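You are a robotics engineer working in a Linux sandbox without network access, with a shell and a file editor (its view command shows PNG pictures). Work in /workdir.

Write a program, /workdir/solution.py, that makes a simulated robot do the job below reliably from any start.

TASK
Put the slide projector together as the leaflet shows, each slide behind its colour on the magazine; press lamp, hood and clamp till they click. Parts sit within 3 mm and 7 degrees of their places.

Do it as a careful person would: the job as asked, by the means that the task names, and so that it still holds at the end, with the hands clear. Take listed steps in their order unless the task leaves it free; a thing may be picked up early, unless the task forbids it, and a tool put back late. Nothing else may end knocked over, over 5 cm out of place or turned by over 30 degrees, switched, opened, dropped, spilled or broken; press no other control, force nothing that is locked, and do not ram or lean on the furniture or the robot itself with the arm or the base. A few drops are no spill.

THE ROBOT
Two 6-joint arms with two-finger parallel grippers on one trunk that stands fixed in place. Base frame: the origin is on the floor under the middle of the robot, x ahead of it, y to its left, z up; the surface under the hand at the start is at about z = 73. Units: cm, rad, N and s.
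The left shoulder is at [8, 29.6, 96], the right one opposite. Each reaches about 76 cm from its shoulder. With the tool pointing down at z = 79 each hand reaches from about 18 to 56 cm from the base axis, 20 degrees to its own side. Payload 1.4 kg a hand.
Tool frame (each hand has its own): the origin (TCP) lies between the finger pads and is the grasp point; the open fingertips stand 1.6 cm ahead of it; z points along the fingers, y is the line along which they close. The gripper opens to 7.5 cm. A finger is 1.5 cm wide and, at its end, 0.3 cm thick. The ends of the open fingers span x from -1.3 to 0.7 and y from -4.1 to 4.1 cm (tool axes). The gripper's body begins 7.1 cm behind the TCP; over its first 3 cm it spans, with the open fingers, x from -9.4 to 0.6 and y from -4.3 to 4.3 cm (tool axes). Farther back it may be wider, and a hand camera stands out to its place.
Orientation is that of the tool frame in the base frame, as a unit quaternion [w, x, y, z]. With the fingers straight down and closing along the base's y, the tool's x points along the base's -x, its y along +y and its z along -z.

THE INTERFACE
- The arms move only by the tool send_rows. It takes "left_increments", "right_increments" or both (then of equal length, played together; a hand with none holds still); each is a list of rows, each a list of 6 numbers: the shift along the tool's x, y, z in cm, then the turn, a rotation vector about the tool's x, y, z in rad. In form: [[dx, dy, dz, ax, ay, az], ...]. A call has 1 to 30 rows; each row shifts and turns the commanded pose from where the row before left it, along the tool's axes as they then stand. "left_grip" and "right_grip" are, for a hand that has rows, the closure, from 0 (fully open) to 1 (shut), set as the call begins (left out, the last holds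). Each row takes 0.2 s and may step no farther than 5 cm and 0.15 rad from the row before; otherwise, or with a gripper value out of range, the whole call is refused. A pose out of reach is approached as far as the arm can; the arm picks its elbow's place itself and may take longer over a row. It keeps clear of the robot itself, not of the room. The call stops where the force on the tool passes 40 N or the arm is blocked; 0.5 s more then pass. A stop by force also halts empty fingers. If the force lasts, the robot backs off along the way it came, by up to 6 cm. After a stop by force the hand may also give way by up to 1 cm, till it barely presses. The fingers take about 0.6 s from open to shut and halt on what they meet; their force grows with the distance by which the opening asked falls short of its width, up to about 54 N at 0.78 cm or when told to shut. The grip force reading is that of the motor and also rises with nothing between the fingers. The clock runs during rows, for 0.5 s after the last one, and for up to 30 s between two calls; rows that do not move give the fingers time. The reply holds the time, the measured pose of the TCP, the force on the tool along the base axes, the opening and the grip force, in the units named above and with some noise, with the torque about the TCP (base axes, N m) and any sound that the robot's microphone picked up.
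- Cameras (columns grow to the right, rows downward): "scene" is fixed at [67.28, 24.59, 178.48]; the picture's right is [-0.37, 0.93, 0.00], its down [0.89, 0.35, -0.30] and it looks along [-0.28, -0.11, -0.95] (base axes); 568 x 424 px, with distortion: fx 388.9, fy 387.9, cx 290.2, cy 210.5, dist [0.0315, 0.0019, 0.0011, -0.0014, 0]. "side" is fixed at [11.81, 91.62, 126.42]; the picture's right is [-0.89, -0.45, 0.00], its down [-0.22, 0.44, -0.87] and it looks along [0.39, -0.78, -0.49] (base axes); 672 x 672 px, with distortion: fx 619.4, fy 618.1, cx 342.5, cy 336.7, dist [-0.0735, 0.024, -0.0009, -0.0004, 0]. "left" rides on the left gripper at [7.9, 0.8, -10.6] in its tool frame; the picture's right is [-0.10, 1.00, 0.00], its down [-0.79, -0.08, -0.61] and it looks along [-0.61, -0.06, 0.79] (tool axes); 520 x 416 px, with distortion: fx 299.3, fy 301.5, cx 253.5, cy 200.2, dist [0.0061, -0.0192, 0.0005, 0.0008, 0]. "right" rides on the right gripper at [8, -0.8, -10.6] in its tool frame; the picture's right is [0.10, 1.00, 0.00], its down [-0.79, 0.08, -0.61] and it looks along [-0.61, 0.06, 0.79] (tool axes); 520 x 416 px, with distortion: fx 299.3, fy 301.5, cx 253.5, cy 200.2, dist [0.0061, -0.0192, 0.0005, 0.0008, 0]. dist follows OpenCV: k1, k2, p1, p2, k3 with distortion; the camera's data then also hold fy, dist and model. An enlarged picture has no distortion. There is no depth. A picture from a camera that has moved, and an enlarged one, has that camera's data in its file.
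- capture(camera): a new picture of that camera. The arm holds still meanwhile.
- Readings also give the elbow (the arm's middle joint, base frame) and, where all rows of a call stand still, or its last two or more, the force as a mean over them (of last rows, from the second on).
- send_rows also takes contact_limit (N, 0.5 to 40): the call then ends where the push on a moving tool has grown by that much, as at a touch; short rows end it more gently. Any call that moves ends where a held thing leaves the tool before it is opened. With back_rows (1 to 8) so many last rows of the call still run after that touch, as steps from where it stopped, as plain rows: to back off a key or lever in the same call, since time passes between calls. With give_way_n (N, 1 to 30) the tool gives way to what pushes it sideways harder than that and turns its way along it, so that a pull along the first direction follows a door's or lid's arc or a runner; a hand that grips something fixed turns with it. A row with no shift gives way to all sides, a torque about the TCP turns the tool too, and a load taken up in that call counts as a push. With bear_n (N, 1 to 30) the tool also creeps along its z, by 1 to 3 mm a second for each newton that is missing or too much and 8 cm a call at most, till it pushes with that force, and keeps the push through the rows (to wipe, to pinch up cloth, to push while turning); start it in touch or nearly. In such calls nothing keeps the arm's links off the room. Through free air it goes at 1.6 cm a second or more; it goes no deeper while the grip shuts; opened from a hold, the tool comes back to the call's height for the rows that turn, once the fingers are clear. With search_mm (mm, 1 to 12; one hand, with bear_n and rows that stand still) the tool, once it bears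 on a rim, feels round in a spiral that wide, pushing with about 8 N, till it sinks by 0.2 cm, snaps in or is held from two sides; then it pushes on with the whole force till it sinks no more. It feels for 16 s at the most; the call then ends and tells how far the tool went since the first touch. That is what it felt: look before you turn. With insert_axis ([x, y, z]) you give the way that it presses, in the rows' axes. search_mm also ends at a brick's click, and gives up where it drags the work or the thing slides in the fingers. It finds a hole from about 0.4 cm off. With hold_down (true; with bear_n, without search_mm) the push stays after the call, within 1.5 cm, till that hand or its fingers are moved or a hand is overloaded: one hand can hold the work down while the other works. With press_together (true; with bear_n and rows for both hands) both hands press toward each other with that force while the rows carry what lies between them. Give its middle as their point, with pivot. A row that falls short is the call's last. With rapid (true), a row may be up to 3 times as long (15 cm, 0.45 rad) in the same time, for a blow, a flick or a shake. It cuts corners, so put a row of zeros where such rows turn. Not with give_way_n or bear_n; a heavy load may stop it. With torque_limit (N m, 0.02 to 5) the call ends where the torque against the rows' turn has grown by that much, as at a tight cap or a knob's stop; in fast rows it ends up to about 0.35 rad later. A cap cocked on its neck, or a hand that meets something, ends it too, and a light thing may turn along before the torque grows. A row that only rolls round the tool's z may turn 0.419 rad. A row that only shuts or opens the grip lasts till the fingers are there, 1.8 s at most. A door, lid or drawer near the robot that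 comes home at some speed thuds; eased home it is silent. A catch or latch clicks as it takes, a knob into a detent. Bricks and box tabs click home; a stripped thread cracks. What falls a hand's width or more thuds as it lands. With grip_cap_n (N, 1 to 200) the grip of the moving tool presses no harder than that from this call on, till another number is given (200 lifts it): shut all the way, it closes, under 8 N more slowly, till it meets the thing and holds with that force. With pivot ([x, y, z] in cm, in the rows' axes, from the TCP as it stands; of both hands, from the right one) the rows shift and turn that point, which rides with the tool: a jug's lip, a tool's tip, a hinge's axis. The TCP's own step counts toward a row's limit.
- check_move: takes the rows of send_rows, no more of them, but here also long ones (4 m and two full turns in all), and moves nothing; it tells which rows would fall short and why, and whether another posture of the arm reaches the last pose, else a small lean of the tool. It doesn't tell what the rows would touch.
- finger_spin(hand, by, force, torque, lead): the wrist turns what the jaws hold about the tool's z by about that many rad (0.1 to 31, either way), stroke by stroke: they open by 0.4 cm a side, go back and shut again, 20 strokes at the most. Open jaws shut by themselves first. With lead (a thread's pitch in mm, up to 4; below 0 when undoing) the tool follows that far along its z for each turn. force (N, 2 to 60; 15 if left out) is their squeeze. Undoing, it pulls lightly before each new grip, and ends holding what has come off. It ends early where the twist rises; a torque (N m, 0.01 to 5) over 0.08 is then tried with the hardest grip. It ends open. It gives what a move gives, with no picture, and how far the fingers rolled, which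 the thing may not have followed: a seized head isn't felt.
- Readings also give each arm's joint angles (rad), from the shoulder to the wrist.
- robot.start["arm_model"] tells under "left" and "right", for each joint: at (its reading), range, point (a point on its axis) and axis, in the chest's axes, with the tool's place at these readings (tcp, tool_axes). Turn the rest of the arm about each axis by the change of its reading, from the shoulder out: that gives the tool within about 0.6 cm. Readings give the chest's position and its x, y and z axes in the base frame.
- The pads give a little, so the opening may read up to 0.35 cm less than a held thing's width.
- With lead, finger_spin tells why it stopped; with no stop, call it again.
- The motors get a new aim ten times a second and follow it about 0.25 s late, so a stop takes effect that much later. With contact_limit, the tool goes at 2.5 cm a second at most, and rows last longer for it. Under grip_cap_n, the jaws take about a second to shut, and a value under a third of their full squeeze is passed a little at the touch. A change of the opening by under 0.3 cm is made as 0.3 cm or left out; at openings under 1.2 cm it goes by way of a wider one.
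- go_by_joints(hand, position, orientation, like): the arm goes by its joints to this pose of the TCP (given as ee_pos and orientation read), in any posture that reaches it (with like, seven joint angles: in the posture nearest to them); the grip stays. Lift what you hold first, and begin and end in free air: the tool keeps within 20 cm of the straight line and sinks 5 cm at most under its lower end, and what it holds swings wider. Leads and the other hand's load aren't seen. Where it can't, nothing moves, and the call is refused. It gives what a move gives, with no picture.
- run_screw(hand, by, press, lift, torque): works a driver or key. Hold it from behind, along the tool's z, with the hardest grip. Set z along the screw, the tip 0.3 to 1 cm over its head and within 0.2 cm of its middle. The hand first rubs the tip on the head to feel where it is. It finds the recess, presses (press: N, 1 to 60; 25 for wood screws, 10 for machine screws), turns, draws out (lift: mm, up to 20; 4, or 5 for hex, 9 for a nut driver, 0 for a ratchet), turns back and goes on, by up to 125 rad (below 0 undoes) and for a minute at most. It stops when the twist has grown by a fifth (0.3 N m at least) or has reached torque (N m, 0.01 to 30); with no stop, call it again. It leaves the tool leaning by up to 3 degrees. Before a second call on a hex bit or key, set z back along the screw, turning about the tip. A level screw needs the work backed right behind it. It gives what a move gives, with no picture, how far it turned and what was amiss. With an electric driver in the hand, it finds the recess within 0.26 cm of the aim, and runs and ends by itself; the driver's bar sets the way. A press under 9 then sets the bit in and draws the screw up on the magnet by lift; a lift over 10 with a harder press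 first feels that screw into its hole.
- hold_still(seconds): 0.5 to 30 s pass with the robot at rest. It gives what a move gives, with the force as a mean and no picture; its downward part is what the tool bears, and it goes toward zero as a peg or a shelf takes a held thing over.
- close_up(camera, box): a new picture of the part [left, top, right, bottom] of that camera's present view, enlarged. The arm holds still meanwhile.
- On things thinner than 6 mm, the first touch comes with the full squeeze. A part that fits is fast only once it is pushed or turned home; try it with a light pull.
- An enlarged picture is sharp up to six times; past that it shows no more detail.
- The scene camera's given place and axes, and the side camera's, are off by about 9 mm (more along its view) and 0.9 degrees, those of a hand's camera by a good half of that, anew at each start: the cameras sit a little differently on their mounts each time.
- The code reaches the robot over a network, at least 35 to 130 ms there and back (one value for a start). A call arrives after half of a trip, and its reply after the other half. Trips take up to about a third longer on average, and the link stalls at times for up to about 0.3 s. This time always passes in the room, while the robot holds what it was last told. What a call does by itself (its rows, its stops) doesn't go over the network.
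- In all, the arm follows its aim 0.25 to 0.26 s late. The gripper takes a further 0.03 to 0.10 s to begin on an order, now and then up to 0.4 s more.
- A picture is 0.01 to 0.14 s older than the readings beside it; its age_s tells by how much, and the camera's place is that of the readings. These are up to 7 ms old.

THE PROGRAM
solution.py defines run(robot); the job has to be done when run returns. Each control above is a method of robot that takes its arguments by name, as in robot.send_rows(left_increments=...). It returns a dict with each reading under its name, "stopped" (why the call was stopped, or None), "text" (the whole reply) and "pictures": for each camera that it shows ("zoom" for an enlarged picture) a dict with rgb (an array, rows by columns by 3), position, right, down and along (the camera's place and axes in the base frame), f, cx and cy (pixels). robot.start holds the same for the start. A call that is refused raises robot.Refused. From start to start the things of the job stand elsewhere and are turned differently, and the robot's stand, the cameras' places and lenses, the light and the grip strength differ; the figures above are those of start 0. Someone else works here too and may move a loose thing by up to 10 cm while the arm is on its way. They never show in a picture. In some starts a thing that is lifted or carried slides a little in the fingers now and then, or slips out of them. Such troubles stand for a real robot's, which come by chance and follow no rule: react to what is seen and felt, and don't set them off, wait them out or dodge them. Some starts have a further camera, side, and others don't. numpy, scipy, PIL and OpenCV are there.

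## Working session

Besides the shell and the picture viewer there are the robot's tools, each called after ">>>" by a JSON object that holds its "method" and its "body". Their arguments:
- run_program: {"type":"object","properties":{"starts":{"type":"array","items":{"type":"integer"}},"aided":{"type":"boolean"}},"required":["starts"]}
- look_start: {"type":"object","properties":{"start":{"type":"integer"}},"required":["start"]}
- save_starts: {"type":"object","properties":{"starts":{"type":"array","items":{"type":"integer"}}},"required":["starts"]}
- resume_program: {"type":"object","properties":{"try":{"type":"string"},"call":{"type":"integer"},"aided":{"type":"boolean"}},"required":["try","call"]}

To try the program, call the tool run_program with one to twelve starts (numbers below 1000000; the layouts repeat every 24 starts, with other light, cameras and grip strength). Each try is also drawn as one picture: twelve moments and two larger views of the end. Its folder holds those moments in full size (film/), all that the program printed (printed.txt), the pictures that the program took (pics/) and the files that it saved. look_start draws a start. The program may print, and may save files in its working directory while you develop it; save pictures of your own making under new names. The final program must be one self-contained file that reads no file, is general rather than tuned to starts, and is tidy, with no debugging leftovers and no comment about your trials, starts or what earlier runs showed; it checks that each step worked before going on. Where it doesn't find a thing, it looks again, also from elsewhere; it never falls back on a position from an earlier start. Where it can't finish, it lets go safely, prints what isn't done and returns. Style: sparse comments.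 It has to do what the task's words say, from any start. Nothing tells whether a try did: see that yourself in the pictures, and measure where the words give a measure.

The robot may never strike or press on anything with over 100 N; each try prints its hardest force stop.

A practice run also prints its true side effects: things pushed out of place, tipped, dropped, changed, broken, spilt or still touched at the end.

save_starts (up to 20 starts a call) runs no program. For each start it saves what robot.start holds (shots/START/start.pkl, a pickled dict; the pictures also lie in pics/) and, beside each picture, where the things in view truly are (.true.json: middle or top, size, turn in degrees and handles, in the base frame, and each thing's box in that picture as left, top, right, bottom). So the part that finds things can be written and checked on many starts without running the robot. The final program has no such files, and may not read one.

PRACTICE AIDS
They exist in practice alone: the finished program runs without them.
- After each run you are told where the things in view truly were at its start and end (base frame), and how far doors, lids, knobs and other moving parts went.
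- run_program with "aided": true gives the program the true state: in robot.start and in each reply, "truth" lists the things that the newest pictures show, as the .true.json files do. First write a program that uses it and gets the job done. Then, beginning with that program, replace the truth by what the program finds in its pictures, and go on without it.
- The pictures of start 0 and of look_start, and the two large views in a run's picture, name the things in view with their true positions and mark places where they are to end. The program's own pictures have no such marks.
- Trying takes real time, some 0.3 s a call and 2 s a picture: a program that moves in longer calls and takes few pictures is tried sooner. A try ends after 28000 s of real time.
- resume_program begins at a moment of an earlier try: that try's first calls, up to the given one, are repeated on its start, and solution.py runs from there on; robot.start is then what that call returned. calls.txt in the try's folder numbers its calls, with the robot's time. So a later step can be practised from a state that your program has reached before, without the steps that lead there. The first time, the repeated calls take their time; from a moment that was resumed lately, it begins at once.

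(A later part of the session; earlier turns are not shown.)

```bash
cd /workdir && cat src/see.py src/find.py
```

```text
import cv2
from numpy.lib.stride_tricks import sliding_window_view
from scipy.optimize import linear_sum_assignment

TONE = np.log(np.array(list(COLOURS.values())) + 25.0)
VAGUE = np.isin(list(COLOURS), ('unknown', 'glass', 'steel'))


def moved(T, delta):
    """T shifted by delta[:3] and turned about its own origin by delta[3:], both in the base's axes."""
    return frame(rot(delta[3:]) @ T[:3, :3], T[:3, 3] + delta[:3])


def sample(image, uv):
    flat = uv.reshape(-1, 2).astype(np.float32)
    flat = np.concatenate([flat, np.zeros((512 - len(flat) % 512, 2), np.float32)]).reshape(-1, 512, 2)
    out = cv2.remap(image, flat[..., 0], flat[..., 1], cv2.INTER_LINEAR, borderMode=cv2.BORDER_REPLICATE)
    return out.reshape(-1, *image.shape[2:])[:uv.size // 2].reshape(*uv.shape[:-1], *image.shape[2:])


class View:
    """An undistorted picture with the pose of its camera."""

    def __init__(self, picture, pose):
        self.rgb, self.pose = picture['rgb'], pose
        self.f, self.c = float(picture['f']), np.array([picture['cx'], picture['cy']], float)
        self.size = np.array(self.rgb.shape[1::-1])
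        self.log = np.log(cv2.GaussianBlur(self.rgb.astype(np.float32), (0, 0), 0.8) + 25)

    @property
    def eye(self):
        return self.pose[:3, 3]

    def depth(self, P):
        return (P - self.eye) @ self.pose[:3, 2]

    def project(self, P):
        Q = (P - self.eye) @ self.pose[:3, :3]
        return Q[..., :2] / np.maximum(Q[..., 2:], 1e-3) * self.f + self.c

    def rays(self, uv):
        return unit(np.concatenate([(uv - self.c) / self.f, np.ones(uv.shape[:-1] + (1,))], -1)) @ self.pose[:3, :3].T

    def on_level(self, uv, z):
        rays = self.rays(np.asarray(uv, float))
        return self.eye + rays * (z - self.eye[2]) / np.minimum(rays[..., 2:], -1e-3)

    def holds(self, uv, margin=3):
        return ((uv >= margin) & (uv <= self.size - 1 - margin)).all(-1)

    def slopes(self, cell):
        soft = cv2.GaussianBlur(self.log, (0, 0), 0.45 * cell)
        return [cv2.Sobel(soft, -1, x, 1 - x, scale=cell / 16) for x in (1, 0)]

    def cast(self, uv, scene):
        return cast(self.eye, self.rays(uv), scene)


class Edges:
    """Points along the edges of a model that a view should show, with the step in colour expected at each."""

    def __init__(self, view, model, T, others=(), spacing=6.0, limit=900, gap=1.5):
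        eye = apply(inv(T), view.eye)
        f1, f2 = ((eye - model.a) * model.n1).sum(1) > 0, ((eye - model.a) * model.n2).sum(1) > 0
        A, B = apply(T, model.a), apply(T, model.b)
        index = np.flatnonzero(((f1 != f2) | (model.crease & f1)) & (view.depth(A) > 1) & (view.depth(B) > 1))
        length = np.minimum(np.linalg.norm(view.project(A[index]) - view.project(B[index]), axis=1), 2000)
        ends = np.cumsum(length)
        at = np.arange(spacing / 2, ends[-1] if len(ends) else 0, spacing)
        k = np.searchsorted(ends, at)
        index, part = index[k], 1 - (ends[k] - at) / length[k]
        P = A[index] + (B - A)[index] * part[:, None]
        keep = np.flatnonzero(view.holds(view.project(P), 5))
        keep = keep[np.linspace(0, len(keep) - 1, min(len(keep), 2 * limit)).astype(int)]
        self.index, self.part, self.model = index[keep], part[keep], model
        P, uv, normal = self.place(view, T)
        n = len(P)
        reach, which, solid, paint, facing = [x.reshape(2, n, *x.shape[1:]) for x in view.cast(np.concatenate([uv - gap * normal, uv + gap * normal]), [(model, T), *others])]
        distance = np.linalg.norm(P - view.eye, axis=1)
        slack = 0.03 + 8 * gap * distance / view.f
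        own = (which == 0) & (solid == model.owner[self.index]) & (np.abs(reach - distance) < slack)
        seen = own.any(0) & (reach > distance - slack).all(0)
        tone = TONE[paint] + 0.22 * (facing[..., 2:] - 1)
        step = tone[1] - tone[0]
        size = np.linalg.norm(step, axis=1) / np.sqrt(3)
        vague = VAGUE[paint].any(0)
        same = (paint[0] == paint[1]) & ~vague
        seen &= ~(same & ((facing[0] * facing[1]).sum(1) > 0.9))
        self.weight = np.where(same, 0.4, np.where(vague, 0.7, 1.0))
        self.step = np.where((~vague & ~same & (size > 0.2))[:, None], step / (3 * size[:, None] ** 2 + 1e-9) ** 0.5, 0).astype(np.float32)
        self.paint, self.own = paint.T, own.T
        keep = np.flatnonzero(seen)
        self.select(keep[np.linspace(0, len(keep) - 1, min(len(keep), limit)).astype(int)])

    def select(self, keep):
        for name in ('index', 'part', 'weight', 'step', 'paint', 'own'):
            setattr(self, name, getattr(self, name)[keep])

    def place(self, view, T, model=None):
        model = model or self.model
        A, B = model.a[self.index], model.b[self.index]
        P = apply(T, A + (B - A) * self.part[:, None])
        uv = view.project(P)
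        t = view.project(P + 0.01 * unit(B - A) @ T[:3, :3].T) - uv
        return P, uv, unit(np.column_stack([-t[:, 1], t[:, 0]]) + 1e-12)

    def profiles(self, view, uv, normal, reach):
        """How much each place along the normals, out to reach pixels, looks like the expected edge (0 to 1)."""
        offsets = np.arange(-reach - 1, reach + 2)[None, :, None] * normal[:, None]
        along = 2.0 * np.column_stack([normal[:, 1], -normal[:, 0]])[:, None]
        left, middle, right = [sample(view.log, uv[:, None] + offsets + s * along) for s in (-1, 0, 1)]
        mean = (left + middle + right) / 3
        found = strength((mean[:, 2:] - mean[:, :-2]) / 2, (right - left)[:, 1:-1] / 4, self.step[:, None])
        return found * view.holds(uv[:, None] + offsets[:, 1:-1], 1)


def strength(across, along, step):
    """How much a slope of colour looks like an edge with the given step; a step of zero stands for any."""
    dot = lambda a, b: np.einsum('...c,...c->...', a, b)
    g = np.where(step.any(-1), dot(across, step), np.sqrt(dot(across, across))) - 0.6 * np.sqrt(dot(along, along)) - 0.004
    g = np.maximum(g, 0)
    return g / (g + 0.05)


def jacobian(view, P, normal, pivot):
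    """Pixels that the points move along the given picture directions for a small motion (shift, turn about pivot)."""
    Q = (P - view.eye) @ view.pose[:3, :3]
    g = np.column_stack([normal, -(normal * Q[:, :2]).sum(1) / Q[:, 2]]) * (view.f / Q[:, 2:]) @ view.pose[:3, :3].T
    return np.hstack([g, np.cross(P - pivot, g)])


def peaks(profile, count=3):
    """Sub-pixel places and heights of the highest peaks of each profile."""
    a, b, c = profile[:, :-2], profile[:, 1:-1], profile[:, 2:]
    height = np.where((b >= a) & (b > c), b, 0)
    place = np.arange(b.shape[1]) - (b.shape[1] - 1) / 2 + np.clip(0.5 * (a - c) / np.minimum(a - 2 * b + c, -1e-6), -0.5, 0.5)
    best = np.argsort(-height, 1)[:, :count]
    return np.take_along_axis(place, best, 1), np.take_along_axis(height, best, 1)


def nearest(place, height, predicted, width):
    match = height * np.exp(-0.5 * ((place - predicted[:, None]) / width) ** 2)
    k = match.argmax(1)[:, None]
    return np.take_along_axis(place, k, 1)[:, 0], np.take_along_axis(match, k, 1)[:, 0]


def spread(shift_cm, turn_deg):
    """A diagonal covariance from standard deviations of position and of rotation."""
    return np.diag(np.concatenate([np.broadcast_to(shift_cm, 3), np.radians(np.broadcast_to(turn_deg, 3))]) ** 2)


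def draw_from(cov, count):
    values, vectors = np.linalg.eigh(cov)
    return np.random.default_rng(1).standard_normal((count, 6)) * np.sqrt(np.maximum(values, 0)) @ vectors.T


def guesses(view, edges, T, cov, count=6):
    """Likely motions of a model: turns and scales drawn from cov, each tried at every shift in the picture."""
    some = np.linspace(0, len(edges.index) - 1, min(len(edges.index), 160)).astype(int)
    P, uv, normal = [x[some] for x in edges.place(view, T)]
    J = np.stack([jacobian(view, P, np.tile(e, (len(P), 1)), T[:3, 3]) for e in np.eye(2)], 1)
    mean = J.mean(0)
    across = mean @ cov @ mean.T
    gain = cov @ mean.T @ np.linalg.inv(across)
    rest = draw_from(cov - gain @ mean @ cov, 120) * np.linspace(0, 1.3, 120)[:, None] ** 0.5
    warp = np.einsum('nij,rj->rni', J, rest)
    sigma = np.sqrt(across.diagonal().max())
    cell = float(np.clip(max(sigma / 14, np.sqrt((warp ** 2).mean()) / 2.5), 2, 7))
    half, margin = int(min(2.8 * sigma, 220) / cell) + 1, int(min(np.abs(warp).max() / cell + 1, 12))
    warp = np.clip(np.rint(warp / cell).astype(int), -margin, margin) + margin
    grid = cell * np.stack(np.meshgrid(*[np.arange(-half - margin, half + margin + 1)] * 2), -1).astype(np.float32)
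    slopes = view.slopes(cell)
    score = np.zeros((len(rest), 2 * half + 1, 2 * half + 1), np.float32)
    for i, k in enumerate(some):
        at = (uv[i] + grid @ (J[i] @ gain).T).astype(np.float32)
        gx, gy = [cv2.remap(g, at, None, cv2.INTER_NEAREST) for g in slopes]
        nx, ny = normal[i].astype(np.float32)
        response = strength(nx * gx + ny * gy, ny * gx - nx * gy, edges.step[k])
        response = cv2.GaussianBlur(response, (3, 3), 0.7) - 0.7 * cv2.blur(response, (9, 9))
        score += sliding_window_view(response * float(edges.weight[k]), score.shape[1:])[warp[:, i, 1], warp[:, i, 0]]
    shifts = grid[margin:-margin, margin:-margin]
    top = score.max(0) - 0.004 * edges.weight[some].sum() * ((shifts @ np.linalg.inv(across)) * shifts).sum(-1)
    rows, columns = np.nonzero(top == cv2.dilate(top, np.ones((3, 3))))
    order = np.argsort(-top[rows, columns])[:count]
    return [gain @ shifts[r, c] + rest[score[:, r, c].argmax()] for r, c in zip(rows[order], columns[order])], cell


class Fit:
    """A pose, the share of its edges that the picture bears out, and what the picture alone tells about it."""

    def __init__(self, pose, support=0.0, count=0, info=np.zeros((6, 6)), pull=np.zeros(6), cost=0.0):
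        self.pose, self.support, self.count, self.info, self.pull, self.cost = pose, support, count, info, pull, cost
        self.merit, self.colour = support - 0.004 * cost, 0.0
        self.good = count >= 25 and support > 0.39 + 6 / count and cost < 30


def difference(T, start):
    return np.concatenate([T[:3, 3] - start[:3, 3], rotvec(T[:3, :3] @ start[:3, :3].T)])


def settle(view, edges, now, T, prior, width):
    """One robust step from the pose now toward the nearest edges, narrowing as it goes."""
    P, uv, normal = edges.place(view, now)
    J, offset, delta = jacobian(view, P, normal, now[:3, 3]), difference(now, T), np.zeros(6)
    place, height = peaks(edges.profiles(view, uv, normal, int(2.5 * width) + 1), 4)
    weight = edges.weight * min(0.5, 60 / edges.weight.sum())
    for width in np.geomspace(width, 1.0, 7):
        found, trust = nearest(place, height, J @ delta, width)
        w = weight * trust / width
        info = (J.T * w) @ J
        delta = np.linalg.solve(info + prior, (J.T * w) @ found - prior @ offset)
    support = edges.weight @ nearest(place, height, J @ delta, 1.3)[1] / edges.weight.sum()
    pull = prior @ (offset + delta)
    return Fit(moved(now, delta), support, len(J), info, pull, pull @ (offset + delta))


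def fit(view, model, T, cov, others=(), start=None, spacing=4.0):
    """Pose of a model from its edges in a view, given a guess T and that guess's covariance."""
    prior, start = np.linalg.inv(cov), T if start is None else start
    edges = Edges(view, model, start, others, spacing)
    if len(edges.index) < 12:
        return Fit(T)
    deltas, cell = guesses(view, edges, start, cov)
    found = [settle(view, edges, moved(start, delta), T, prior, 1.3 * cell) for delta in [np.zeros(6), *deltas]]
    found = sorted(found, key=lambda f: -f.merit)[:3]
    best = max((settle(view, edges, f.pose, T, prior, 3.0) for f in found), key=lambda f: f.merit)
    for _ in range(3):
        edges, before = Edges(view, model, best.pose, others, spacing), best.pose
        if len(edges.index) < 12:
            return Fit(T)
        best = settle(view, edges, before, T, prior, 2.2)
        if np.abs(edges.place(view, best.pose)[1] - edges.place(view, before)[1]).max() < 1.0:
            break
    return best


def stitch(wide, tiles):
    """One picture made of enlarged parts of a fixed camera's view, with the plain picture filling the gaps."""
    f, size = tiles[0]['f'], np.array(tiles[0]['rgb'].shape[1::-1])
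    centres = np.array([[t['cx'], t['cy']] for t in tiles])
    c = centres.max(0)
    shape = tuple((c - centres.min(0) + size).astype(int).tolist())
    own = np.array([[wide['f'], 0, wide['cx']], [0, wide.get('fy', wide['f']), wide['cy']], [0, 0, 1]])
    maps = cv2.initUndistortRectifyMap(own, np.array(wide.get('dist', np.zeros(5))), None, np.array([[f, 0, c[0]], [0, f, c[1]], [0, 0, 1]]), shape, cv2.CV_32FC1)
    rgb = cv2.remap(wide['rgb'], *maps, cv2.INTER_LINEAR, borderMode=cv2.BORDER_REPLICATE)
    plain = rgb.copy()
    for tile, centre in zip(tiles, centres):
        k = f / tile['f']
        A = np.column_stack([k * np.eye(2), c - k * centre])
        same = cv2.warpAffine(plain, A, tuple(size.tolist()), flags=cv2.WARP_INVERSE_MAP, borderMode=cv2.BORDER_REPLICATE)
        gain = np.median((same[::4, ::4] + 0.5) / (tile['rgb'][::4, ::4] + 0.5), axis=(0, 1))
        cv2.warpAffine(np.clip(tile['rgb'] * gain, 0, 255).astype(np.uint8), A, shape, rgb, cv2.INTER_LINEAR, cv2.BORDER_TRANSPARENT)
    return dict(rgb=rgb, f=f, cx=c[0], cy=c[1])


def shades(rgb):
    """Lightness and two hue coordinates of colours."""
    x = np.log(np.asarray(rgb, np.float32) + 10)
    return np.stack([x.mean(-1), x[..., 0] - x[..., 1], x[..., 2] - x[..., 1]], -1)


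SHADES = shades(list(COLOURS.values()))
VIVID = ('brass', 'scarlet', 'filter', 'red', 'orange', 'yellow', 'green', 'blue', 'purple')
PALE = ('china', 'cream', 'bulb', 'paper', 'white')
SHADOW_TINT = np.array([0.1, -0.15], np.float32)
HUE_WIDTHS = {'dark': 0.1, 'wood': 0.05, 'steel': 0.05, 'bulb': 0.05, 'white': 0.05, 'paper': 0.05}


def likeness(seen, name):
    """How well colours (as shades) agree with a paint, from 0 to 1, allowing for shadow."""
    shade = SHADES[PAINTS[name]]
    d, hue = seen - shade, shade[1:]
    off = d[..., 1:] - ((0.05, -0.04) if name == 'dark' else np.clip(-d[..., :1], 0, 0.6) * SHADOW_TINT * (name not in ('table', 'wood')))
    off = off + np.clip(-(off @ hue) / (hue @ hue), -0.1, 0.3 if name in VIVID else 0.2)[..., None] * hue
    width = 0.07 if name in VIVID else HUE_WIDTHS.get(name, 0.03)
    light = np.where(d[..., 0] > 0, d[..., 0] / (0.25 if name == 'dark' else 0.45), d[..., 0] / (0.45 if name in PALE else 0.7))
    return np.exp(-0.5 * ((off ** 2).sum(-1) / width ** 2 + light ** 4))


def headings(ways, step=12):
    """Each way of resting (axis and angle of its tilt, and the turn that repeats it) at every heading."""
    return [rot(EZ, np.radians(a)) @ rot(axis, np.radians(tilt)) for axis, tilt, period in ways for a in np.arange(0, period, step)]


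PLATE_RESTS = headings([(EY, 0, 180), (EY, 90, 90), (EY, 45, 360)])
RESTS = {
    'projector': headings([(EY, 0, 360)]), 'board': headings([(EY, 0, 180)]),
    'leaflet': [rot(EZ, a) for a in np.radians(np.arange(-24, 25, 6))],
    'hood': headings([(EY, 0, 360), (EX, 90, 360), (EX, -90, 360)]), 'magazine': headings([(EY, 0, 360), (EX, 90, 360), (EX, -90, 360)]),
    'lens': headings([(EY, 0, 360), (EY, 25, 360), (EY, -25, 360), (EY, 90, 1), (EY, -90, 1)]),
    'clamp': headings([(EY, 90, 360), (EY, 0, 180), (EY, 180, 180), (EX, 90, 360)]), 'lamp': headings([(EY, 90, 360), (EY, 0, 1)]),
    'mirror': headings([(EY, 0, 360), (EY, 90, 90), (EY, -90, 90)]),
    'condenser': PLATE_RESTS, 'filter': PLATE_RESTS, **{c: headings([(EY, 0, 180), (EY, 90, 180), (EY, 45, 360)]) for c in LABELS}}


class Survey:
    """Finds things in a view by their colours, with the table's green as the measure of the light."""

    def __init__(self, view):
        self.view = view
        seen = shades(cv2.GaussianBlur(view.rgb.astype(np.float32), (0, 0), 0.7))
        few, table = seen[::5, ::5].reshape(-1, 3), SHADES[PAINTS['table']]
        green = few[(few[:, 1] < 0.5 * table[1]) & (few[:, 2] - few[:, 1] < 0.3)]
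        self.seen = seen + table - (np.median(green, 0) if len(green) > 200 else table)
        self.matches, self.evidences = {}, {}
        self.ground = np.maximum(self.match('table'), self.match('wood'))
        self.taken = np.zeros(seen.shape[:2], np.uint8)
        bare = cv2.morphologyEx(np.uint8(self.match('table') > 0.4), cv2.MORPH_OPEN, np.ones((5, 5)))
        count, labels, stats, _ = cv2.connectedComponentsWithStats(bare)
        large = 1 + np.flatnonzero(stats[1:, cv2.CC_STAT_AREA] > 0.02 * stats[1:, cv2.CC_STAT_AREA].max(initial=0))
        self.outline = cv2.convexHull(cv2.findNonZero(np.uint8(np.isin(labels, large))))[:, 0] if count > 1 else np.zeros((1, 2), np.int32)
        self.table = cv2.fillConvexPoly(np.zeros_like(self.taken), self.outline, 1)

    def match(self, name):
        if name not in self.matches:
            self.matches[name] = likeness(self.seen, name)
        return self.matches[name]

    def evidence(self, paint):
        """For each pixel, from -1 to 1: how much it speaks for this paint against the bare table or a tray."""
        if paint not in self.evidences:
            name = list(COLOURS)[paint]
            match, ground, other = self.match(name), self.ground, 0.3
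            if name in ('wood', 'beige', 'paper'):
                ground, other = np.maximum(self.match('table'), self.match('wood') - match), 0.3 * (name == 'beige')
            found = match * (1 - ground) - (1 - match) * (other + (1 - other) * ground) * (0.5 if name == 'steel' else 1)
            self.evidences[paint] = found if name in VIVID else np.where(self.table, found, np.float32(0 if name == 'paper' else -0.4))
        return self.evidences[paint]

    def take(self, model, T, margin=3):
        for solid in model.solids:
            hull = cv2.convexHull(self.view.project(apply(T, solid.points)).astype(np.int32))
            cv2.fillConvexPoly(self.taken, hull, 1)
            cv2.polylines(self.taken, [hull], True, 1, margin)

    def agreement(self, model, T, others=()):
        """Mean evidence over what the view shows of a model."""
        view, uv = self.view, self.view.project(apply(T, model.points))
        lo, hi = np.clip(uv.min(0), 0, view.size - 1).astype(int), np.clip(uv.max(0), 0, view.size - 1).astype(int)
        step = 1 + int(np.sqrt((hi - lo).prod()) / 70)
        uv = np.mgrid[lo[0]:hi[0] + 1:step, lo[1]:hi[1] + 1:step].reshape(2, -1).T
        _, which, _, paint, _ = view.cast(uv, [(model, T), *others])
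        own = (which == 0) & (paint > PAINTS['glass'])
        total = sum(self.evidence(k)[uv[own & (paint == k), 1], uv[own & (paint == k), 0]].sum() for k in np.unique(paint[own]))
        return total / max(own.sum(), 10)

    def sites(self, model, radius, count, allowed):
        """Places where the model's paints gather, on a picture shrunk to some pixels per radius."""
        k = min(1.0, 10 / radius)
        shrink = lambda image: cv2.resize(np.float32(image), None, fx=k, fy=k, interpolation=cv2.INTER_AREA)
        free, heat = 1 - shrink(self.taken), 0
        for paint, share in model.shares.items():
            near = cv2.GaussianBlur(shrink(np.maximum(self.evidence(paint), 0)) * free, (0, 0), 0.45 * radius * k)
            heat = heat + np.sqrt(share * np.maximum(near, 0))
        rows, columns = np.nonzero((heat == cv2.dilate(heat, np.ones((7, 7)))) & (heat > 0.08))
        uv = (np.column_stack([columns, rows])[np.argsort(-heat[rows, columns])] + 0.5) / k
        return [p for p in uv if allowed(self.view.on_level(p, TOP))][:count]

    def placings(self, kind, level, allowed, count):
        """Rough poses from matching the painted outline of each way of resting around the likely sites."""
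        view, model = self.view, MODELS[kind]
        radius = model.radius * view.f / np.linalg.norm(view.on_level(view.size / 2, TOP) - view.eye)
        k = min(1.0, 24 / radius)
        maps = {paint: cv2.resize(np.float32(np.where(self.taken, -0.1, self.evidence(paint))), None, fx=k, fy=k, interpolation=cv2.INTER_AREA)
                for paint in model.shares}
        tries = []
        for n, site in enumerate(self.sites(model, radius, count, allowed)):
            base = level(view.on_level(site, TOP + 1))
            half = int(1.1 * k * model.radius * view.f / view.depth(view.on_level(site, base + model.radius / 2))) + 1
            reach, middle = int(0.8 * half), np.rint((site + 0.5) * k - 0.5)
            grid = (np.stack(np.meshgrid(*[np.arange(-half, half + 1)] * 2), -1) + middle + 0.5) / k - 0.5
            corner = np.float32(np.column_stack([np.eye(2), half + reach - middle]))
            crops = {paint: cv2.warpAffine(image, corner, (2 * (half + reach) + 1,) * 2, flags=cv2.INTER_NEAREST) for paint, image in maps.items()}
            for R in RESTS[kind]:
                height = base - ((model.points - model.centre) @ R[2]).min()
                place = lambda uv: frame(R, view.on_level(uv, height) - R @ model.centre)
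                paints = view.cast(grid.reshape(-1, 2), [(model, place(grid[half, half]))])[3].reshape(grid.shape[:2])
                score = sum(cv2.matchTemplate(crops[paint], np.float32(paints == paint), cv2.TM_CCORR) for paint in crops)
                _, top, _, at = cv2.minMaxLoc(score)
                tries.append((top, n, place(grid[half, half] + (np.array(at) - reach) / k)))
        chosen, marks = [], model.points[::3]
        for top, n, T in sorted(tries, key=lambda t: -t[0]):
            like = any(np.abs(apply(T, marks) - apply(other, marks)).max() < 0.45 * model.radius for _, other in chosen)
            if top > 0 and not like and sum(m == n for m, _ in chosen) < 3:
                chosen.append((n, T))
        return [T for _, T in chosen[:3 * count]]

    def check(self, kind, T, cov, scene):
        result = fit(self.view, MODELS[kind], T, cov, scene, spacing=2.5)
        result.colour = self.agreement(MODELS[kind], result.pose, scene)
        result.merit = (result.merit + 0.5 * result.colour) * result.count / (result.count + 20)
        return result

    def find(self, kind, scene, level=lambda P: TOP, allowed=lambda P: True, count=3):
        """The best fit among the likely places of a thing."""
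        model, found = MODELS[kind], [Fit(np.eye(4))]
        for T in self.placings(kind, level, allowed, count):
            lever, (height, tilt) = carry(apply(T, model.centre), T[:3, 3]), (0.3, 5) if model.radius < 10 else (1.0, 0.7)
            found.append(self.check(kind, T, lever @ spread([0.2 + 0.04 * model.radius] * 2 + [height], [tilt, tilt, 7]) @ lever.T, scene))
        return max(found, key=lambda f: f.merit)
```

```bash
cd /workdir && cat src/world.py
```

```text
class Filter:
    """One Kalman filter for the errors of the arms and cameras and for the poses of all that stands free."""

    def __init__(self):
        self.cov, self.blocks = np.zeros((0, 0)), {}

    def reset(self, owner, cov):
        if owner not in self.blocks:
            self.blocks[owner] = slice(len(self.cov), len(self.cov) + len(cov))
            self.cov = np.pad(self.cov, (0, len(cov)))
        k = self.blocks[owner]
        self.cov[k], self.cov[:, k] = 0, 0
        self.cov[k, k] = cov

    def loosen(self, owner, cov, keep=1.0):
        k = self.blocks[owner]
        self.cov[k] *= np.reshape(keep, (-1, 1))
        self.cov[:, k] *= keep
        self.cov[k, k] += cov

    def rows(self, terms):
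        H = np.zeros((6, len(self.cov)))
        for owner, J in terms:
            H[:, self.blocks[owner]] += J
        return H

    def doubt(self, terms):
        H = self.rows(terms)
        return H @ self.cov @ H.T

    def tie(self, owner, terms, cov):
        """Lets an owner's error be the given sum of other errors, plus some of its own."""
        self.reset(owner, cov)
        H, k = self.rows(terms), self.blocks[owner]
        across = H @ self.cov
        self.cov[k] += across
        self.cov[:, k] += across.T
        self.cov[k, k] += across @ H.T

    def update(self, terms, info, vector, noise):
        H = self.rows(terms)
        gain = self.cov @ H.T @ np.linalg.inv(np.eye(6) + info @ (H @ self.cov @ H.T + noise))
        self.cov -= gain @ info @ H @ self.cov
        self.cov = (self.cov + self.cov.T) / 2
        step = gain @ vector
        for owner, k in self.blocks.items():
            owner.nudge(step[k])


def both(T):
    return np.kron(np.eye(2), T[:3, :3])


class Place:
    """An estimated pose, free or riding on a parent."""

    def __init__(self, local, parent=None):
        self.local, self.parent = local, parent

    @property
    def pose(self):
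        return self.parent.pose @ self.local if self.parent else self.local

    def nudge(self, delta):
        self.local = moved(self.local, delta)

    def terms(self, point):
        """How each estimated error moves a point that rides on this place."""
        own = carry(self.pose[:3, 3], point)
        return [(self, own @ both(self.parent.pose)), *self.parent.terms(point)] if self.parent else [(self, own)]


class Thing(Place):
    def __init__(self, name, pose):
        super().__init__(pose)
        self.name, self.kind = name, name.rstrip(' 12')
        self.model = MODELS[self.kind]

    @property
    def centre(self):
        return apply(self.pose, self.model.centre)


def pose_of(picture):
    return frame(Rot.from_matrix(np.stack([picture[k] for k in ('right', 'down', 'along')], 1)).as_matrix(), picture['position'])


class Arm:
    """Where a hand truly is, from its readings and the estimated errors of its joints and its mounting."""

    DOUBT = np.concatenate([np.full(6, 0.04), np.full(3, 0.5), np.full(3, 0.014), np.full(6, 0.005), np.full(6, 0.003)]) ** 2
    MASSES = np.array([0, 0.7, 0.7, 0.4, 0.4, 0.7]) * 0.098

    def __init__(self, side, start):
        self.side, self.kin = side, Kinematics(start['arm_model'][side], np.array(start['chest position']))
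        self.error = np.zeros(len(self.DOUBT))
        self.set(self.take(start))
        picture = start['pictures'][side]
        self.lens = {k: picture[k] for k in ('f', 'cx', 'cy')} | {'size': np.array(picture['rgb'].shape[1::-1])}
        self.mount = inv(self.read) @ pose_of(picture)
        self.camera = Place(self.mount, self)
        self.aim, self.rests = self.read, 3

    def take(self, reply):
        w, x, y, z = reply[self.side + '_orientation']
        self.opening, self.squeeze = reply[self.side + '_opening'], reply[self.side + '_grasp_force']
        self.force = np.array(reply[self.side + '_wrist_force'])
        return frame(Rot.from_quat([x, y, z, w]).as_matrix(), reply[self.side + '_ee_pos'])

    def set(self, read):
        self.read, self.q = read, self.kin.solve(read)[0]
        self.nudge(0)

    def axes(self, q):
        """The joints' axes, points on them, and the torque of the arm's weight on each."""
        links = [np.eye(4), *self.kin.chain(q)]
        axes = np.array([T[:3, :3] @ a for T, a in zip(links, self.kin.axis)])
        points = np.array([apply(T, p) for T, p in zip(links, self.kin.point)])
        weights = np.array([apply(T, p) for T, p in zip(links[1:], self.kin.point[[1, 2, 3, 4, 5, 5]])])
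        torque = [np.cross(weights[j:] - points[j], -EZ).T @ self.MASSES[j:] @ axes[j] for j in range(6)]
        return axes, points, np.array(torque)

    def offsets(self, q):
        return self.error[:6] + self.error[12:18] * self.axes(q)[2] + self.error[18:]

    def nudge(self, delta):
        self.error = self.error + delta
        self.stand = moved(shift(self.kin.base), self.error[6:12]) @ shift(-self.kin.base)
        self.pose = self.stand @ self.kin.forward(self.q + self.offsets(self.q)) @ inv(self.kin.forward(self.q)) @ self.read

    def terms(self, point):
        axes, points, torque = self.axes(self.q + self.error[:6])
        J = np.vstack([np.cross(axes, point - points).T, axes.T])
        return [(self, np.hstack([J, carry(self.kin.base, point), J * torque, J]))]

    def solve(self, T):
        """Joint readings for true poses, the reach left over and the distance from the joint stops."""
        q, spare, _ = self.kin.solve(inv(self.stand) @ T)
        q = q - self.error[:6]
        return q, spare, np.minimum(q - self.kin.range[:, 0], self.kin.range[:, 1] - q).min(-1)

    def true(self, q):
        return self.stand @ self.kin.forward(q + self.error[:6])

    def reading(self, T):
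        q = self.solve(T)[0]
        return self.kin.forward(q + self.error[:6] - self.offsets(q))


FLAT = spread([0, 0, 0.03], [0.1, 0.1, 0])
BLUR = spread(0.02, 0.1)


class World:
    """What is known about the arms, the cameras and the things on the table."""

    def __init__(self, start):
        self.filter, self.things = Filter(), {}
        self.arms = [Arm(side, start) for side in ('left', 'right')]
        for arm in self.arms:
            self.filter.reset(arm, np.diag(arm.DOUBT))
            self.filter.reset(arm.camera, spread(0.45, 0.4))
        self.overhead = Place(pose_of(start['pictures']['scene']))
        A = both(self.overhead.pose)
        self.filter.reset(self.overhead, A @ spread([0.4, 0.4, 1.3], 0.6) @ A.T)
        self.outline = np.zeros((0, 3))

    def __getitem__(self, name):
        return self.things[name]

    def scene(self, without=(), hands=False):
        out = [(t.model, t.pose) for t in self.things.values() if t not in without] + [(BEAM, np.eye(4))]
        return out + [(finger_model(round(arm.opening, 2)), arm.pose) for arm in self.arms if hands]

    def follow(self, arm, read):
        """Takes a new reading; the play in the joints is drawn anew as they turn."""
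        before = arm.q
        arm.set(read)
        keep = np.ones(len(arm.DOUBT))
        keep[18:] = np.exp(-(np.abs(arm.q - before) + 0.3 * np.abs(arm.q - before).max()) / 0.3)
        self.filter.loosen(arm, np.diag(arm.DOUBT * (1 - keep ** 2)), keep)
        arm.nudge(arm.error * (keep - 1))

    def level(self, P):
        trays = [t for t in self.things.values() if 'tray' in t.name]
        return TOP + BOARD * any((np.abs(apply(inv(t.pose), P)[:2]) < [10.7, 15]).all() for t in trays)

    def seen_from(self, camera, place):
        point = place.pose[:3, 3]
        return place.terms(point) + [(owner, -J) for owner, J in camera.terms(point)]

    def absorb(self, view, camera, place, result, noise=BLUR):
        """Takes a fit into the filter; it must have been made with the camera's present pose."""
        seen, cov = inv(camera.pose) @ result.pose, self.filter.cov
        for _ in range(1 + 2 * (np.abs(difference(result.pose, place.pose)).max() > 0.5)):
            self.filter.cov = cov.copy()
            vector = result.info @ difference(camera.pose @ seen, place.pose) + result.pull
            self.filter.update(self.seen_from(camera, place), result.info, vector, noise)
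        view.pose = camera.pose

    def measure(self, view, camera, thing, extra=0, without=()):
        """Fits a thing near where it is believed to be."""
        cov = 2.5 * self.filter.doubt(self.seen_from(camera, thing)) + spread(0.08, 0.4) + extra
        return fit(view, thing.model, thing.pose, cov, self.scene([thing, *without], hands=True))

    def upset(self, thing):
        """How a thing may have moved unseen: slid in the fingers, been pushed along the table, or knocked."""
        if isinstance(thing.parent, Arm):
            point, cov = np.array([0, 0, 0.7]), spread([0.5, 0.03, 0.5], [1.5, 10, 1.5])
        else:
            point = apply(thing.local, thing.model.centre)
            cov = spread([3, 3, 0.01], [0.05, 0.05, 10]) if thing.model.radius > 10 else spread([0.8, 0.8, 0.4], 12)
        lever = carry(point, thing.local[:3, 3])
        return lever @ cov @ lever.T

    def confirm(self, view, camera, thing, suspect=False):
        """Measures a thing, also farther off where it fits badly or is suspect, and learns from a good fit."""
        result = self.measure(view, camera, thing)
        if result.count > 40 and not result.good:
            cov = 2.5 * self.filter.doubt(self.seen_from(camera, thing)) + spread(0.08, 0.4)
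            again = fit(view, thing.model, thing.pose, cov, self.scene([thing], True), start=result.pose)
            result = max(result, again, key=lambda f: f.merit)
        if suspect or (result.count > 150 and not result.good and thing.parent is None):
            wide, A = self.upset(thing), both(thing.parent.pose) if thing.parent else np.eye(6)
            other = self.measure(view, camera, thing, A @ wide @ A.T)
            if other.good and other.support > result.support + (0.05 if result.good else -0.02):
                self.filter.loosen(thing, wide)
                result = other
        if result.good:
            self.absorb(view, camera, thing, result)
        return result

    def observe(self, view, camera, focus=None):
        """Learns from all that a view shows, the large things first; returns the fit of the thing in focus."""
        loose = [t for t in self.things.values() if t is not focus and t.name != 'leaflet' and (t.parent is None or t.model.radius > 5)]
        near = [t for t in loose if view.depth(t.centre) > 3 and view.holds(view.project(t.centre), -t.model.radius * view.f / view.depth(t.centre))]
        counts = {t: len(Edges(view, t.model, t.pose, self.scene([t], True), 8).index) for t in near}
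        for thing in sorted(near, key=lambda t: -counts[t] * t.model.radius ** 0.5):
            if counts[thing] >= 20:
                self.confirm(view, camera, thing)
        return self.confirm(view, camera, focus, True) if focus else None

    def put(self, name, pose, cov, parent=None):
        thing = self.things.setdefault(name, Thing(name, pose))
        thing.parent, thing.local = parent, inv(parent.pose) @ pose if parent else pose
        A = both(inv(parent.pose)) if parent else np.eye(6)
        self.filter.reset(thing, A @ cov @ A.T)
        return thing

    def hand_over(self, thing, parent, cov):
        """Lets a thing ride on another parent, or on none, from where it now is."""
        pose = thing.pose
        terms = thing.terms(pose[:3, 3]) + [(o, -J) for o, J in (parent.terms(pose[:3, 3]) if parent else [])]
        A = both(inv(parent.pose)) if parent else np.eye(6)
        own = sum(J for o, J in terms if o is thing)
        cov = cov + self.filter.doubt([(thing, own)])
        self.filter.tie(thing, [(o, A @ J) for o, J in terms if o is not thing], A @ cov @ A.T)
        thing.parent, thing.local = parent, inv(parent.pose) @ pose if parent else pose

    def adopt(self, view, camera, name, result):
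        """Starts a thing anew from a fit; large things lie flat on the table."""
        T, model = result.pose, MODELS[name.rstrip(' 12')]
        if model.radius > 10:
            flat = frame(rot(EZ, np.arctan2(T[1, 0], T[0, 0])), T[:3, 3] + (T[:3, 3] - view.eye) * (TOP - T[2, 3]) / (T[2, 3] - view.eye[2]))
            thing = self.put(name, flat, FLAT + spread([5, 5, 0], [0, 0, 10]))
        else:
            lever = carry(apply(T, model.centre), T[:3, 3])
            thing = self.put(name, T, lever @ spread([3, 3, 0.35], [5, 5, 15]) @ lever.T)
        self.absorb(view, camera, thing, result, BLUR if model.radius > 10 and name != 'leaflet' else 9 * BLUR + spread(0.3, 1) * (name == 'leaflet'))
        return thing

    def take_stock(self, survey):
        """Finds all that stands on the table; what the picture doesn't bear out is left out."""
        view, near = survey.view, lambda P: 15 < P[0] < 105 and abs(P[1]) < 80

        def keep(name, result, least=0.3):
            if result.merit > least:
                thing = self.adopt(view, self.overhead, name, result)
                if 'tray' not in name:
                    survey.take(thing.model, thing.pose)

        self.things.clear()
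        keep('projector', survey.find('projector', self.scene(), allowed=near, count=2))
        first = survey.find('board', self.scene(), allowed=near).pose
        second = survey.find('board', self.scene(), allowed=lambda P: near(P) and np.linalg.norm(P - first[:3, 3]) > 25).pose
        ways = [[T, T @ turn(EZ, np.pi)] for T in (first, second)]
        holder = lambda T, x: T @ shift(x, HOLDER_Y, BOARD + 2.5)
        colours = lambda T: np.array([[survey.agreement(MODELS[c], holder(T, x)) for c in LABELS] for x, _ in SLIDE_HOLDERS])
        k, slides = max(((k, T) for k in (0, 1) for T in ways[k]), key=lambda way: colours(way[1]).max(1).sum())
        optics = max(ways[1 - k], key=lambda T: sum(survey.check(name, holder(T, x), spread(0.2, 2), self.scene()).merit
                                                    for name, x in (('mirror', -7.5), ('filter', 7.5))))
        boards = {'slide tray': inv(view.pose) @ slides, 'optics tray': inv(view.pose) @ optics}
        for name, T in boards.items():
            keep(name, survey.check(name, view.pose @ T, spread([0.3, 0.3, 0.7], 1), self.scene()))
        held = []
        if 'optics tray' in self.things:
            held += [(name, holder(self['optics tray'].pose, x)) for name, x in (('mirror', -7.5), ('filter', 7.5))]
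        if 'slide tray' in self.things:
            T = self['slide tray'].pose
            held += [(LABELS[c], holder(T, SLIDE_HOLDERS[h][0])) for h, c in zip(*linear_sum_assignment(-colours(T)))]
        around = self.scene()
        if 'slide tray' in self.things:
            T = self['slide tray'].pose @ shift(LENS_REST[0] + LENS_OFFSET, LENS_REST[1], 3.31)
            if survey.check('lens', T, spread(0.08, 1), around).merit > 0.5:
                held.append(('lens', T))
        for name, T in held:
            result = survey.check(name, T, spread(0.08, 1), around + [(MODELS[n], P) for n, P in held if n != name])
            if result.merit > 0.15:
                tray = self['optics tray' if name in ('mirror', 'filter') else 'slide tray']
                survey.take(self.put(name, T, spread([0.06, 0.06, 0.03], [1.5, 1.5, 1]), tray).model, T)
        keep('leaflet', survey.find('leaflet', self.scene(), allowed=near, count=2))
        for name in ('hood', 'magazine', 'lens', 'clamp', 'lamp', 'condenser 1', 'condenser 2', 'mirror', 'filter', *LABELS):
            if name not in self.things:
                keep(name, survey.find(name.rstrip(' 12'), self.scene(), self.level, near, 4))
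        self.outline = view.on_level(survey.outline, TOP)
```

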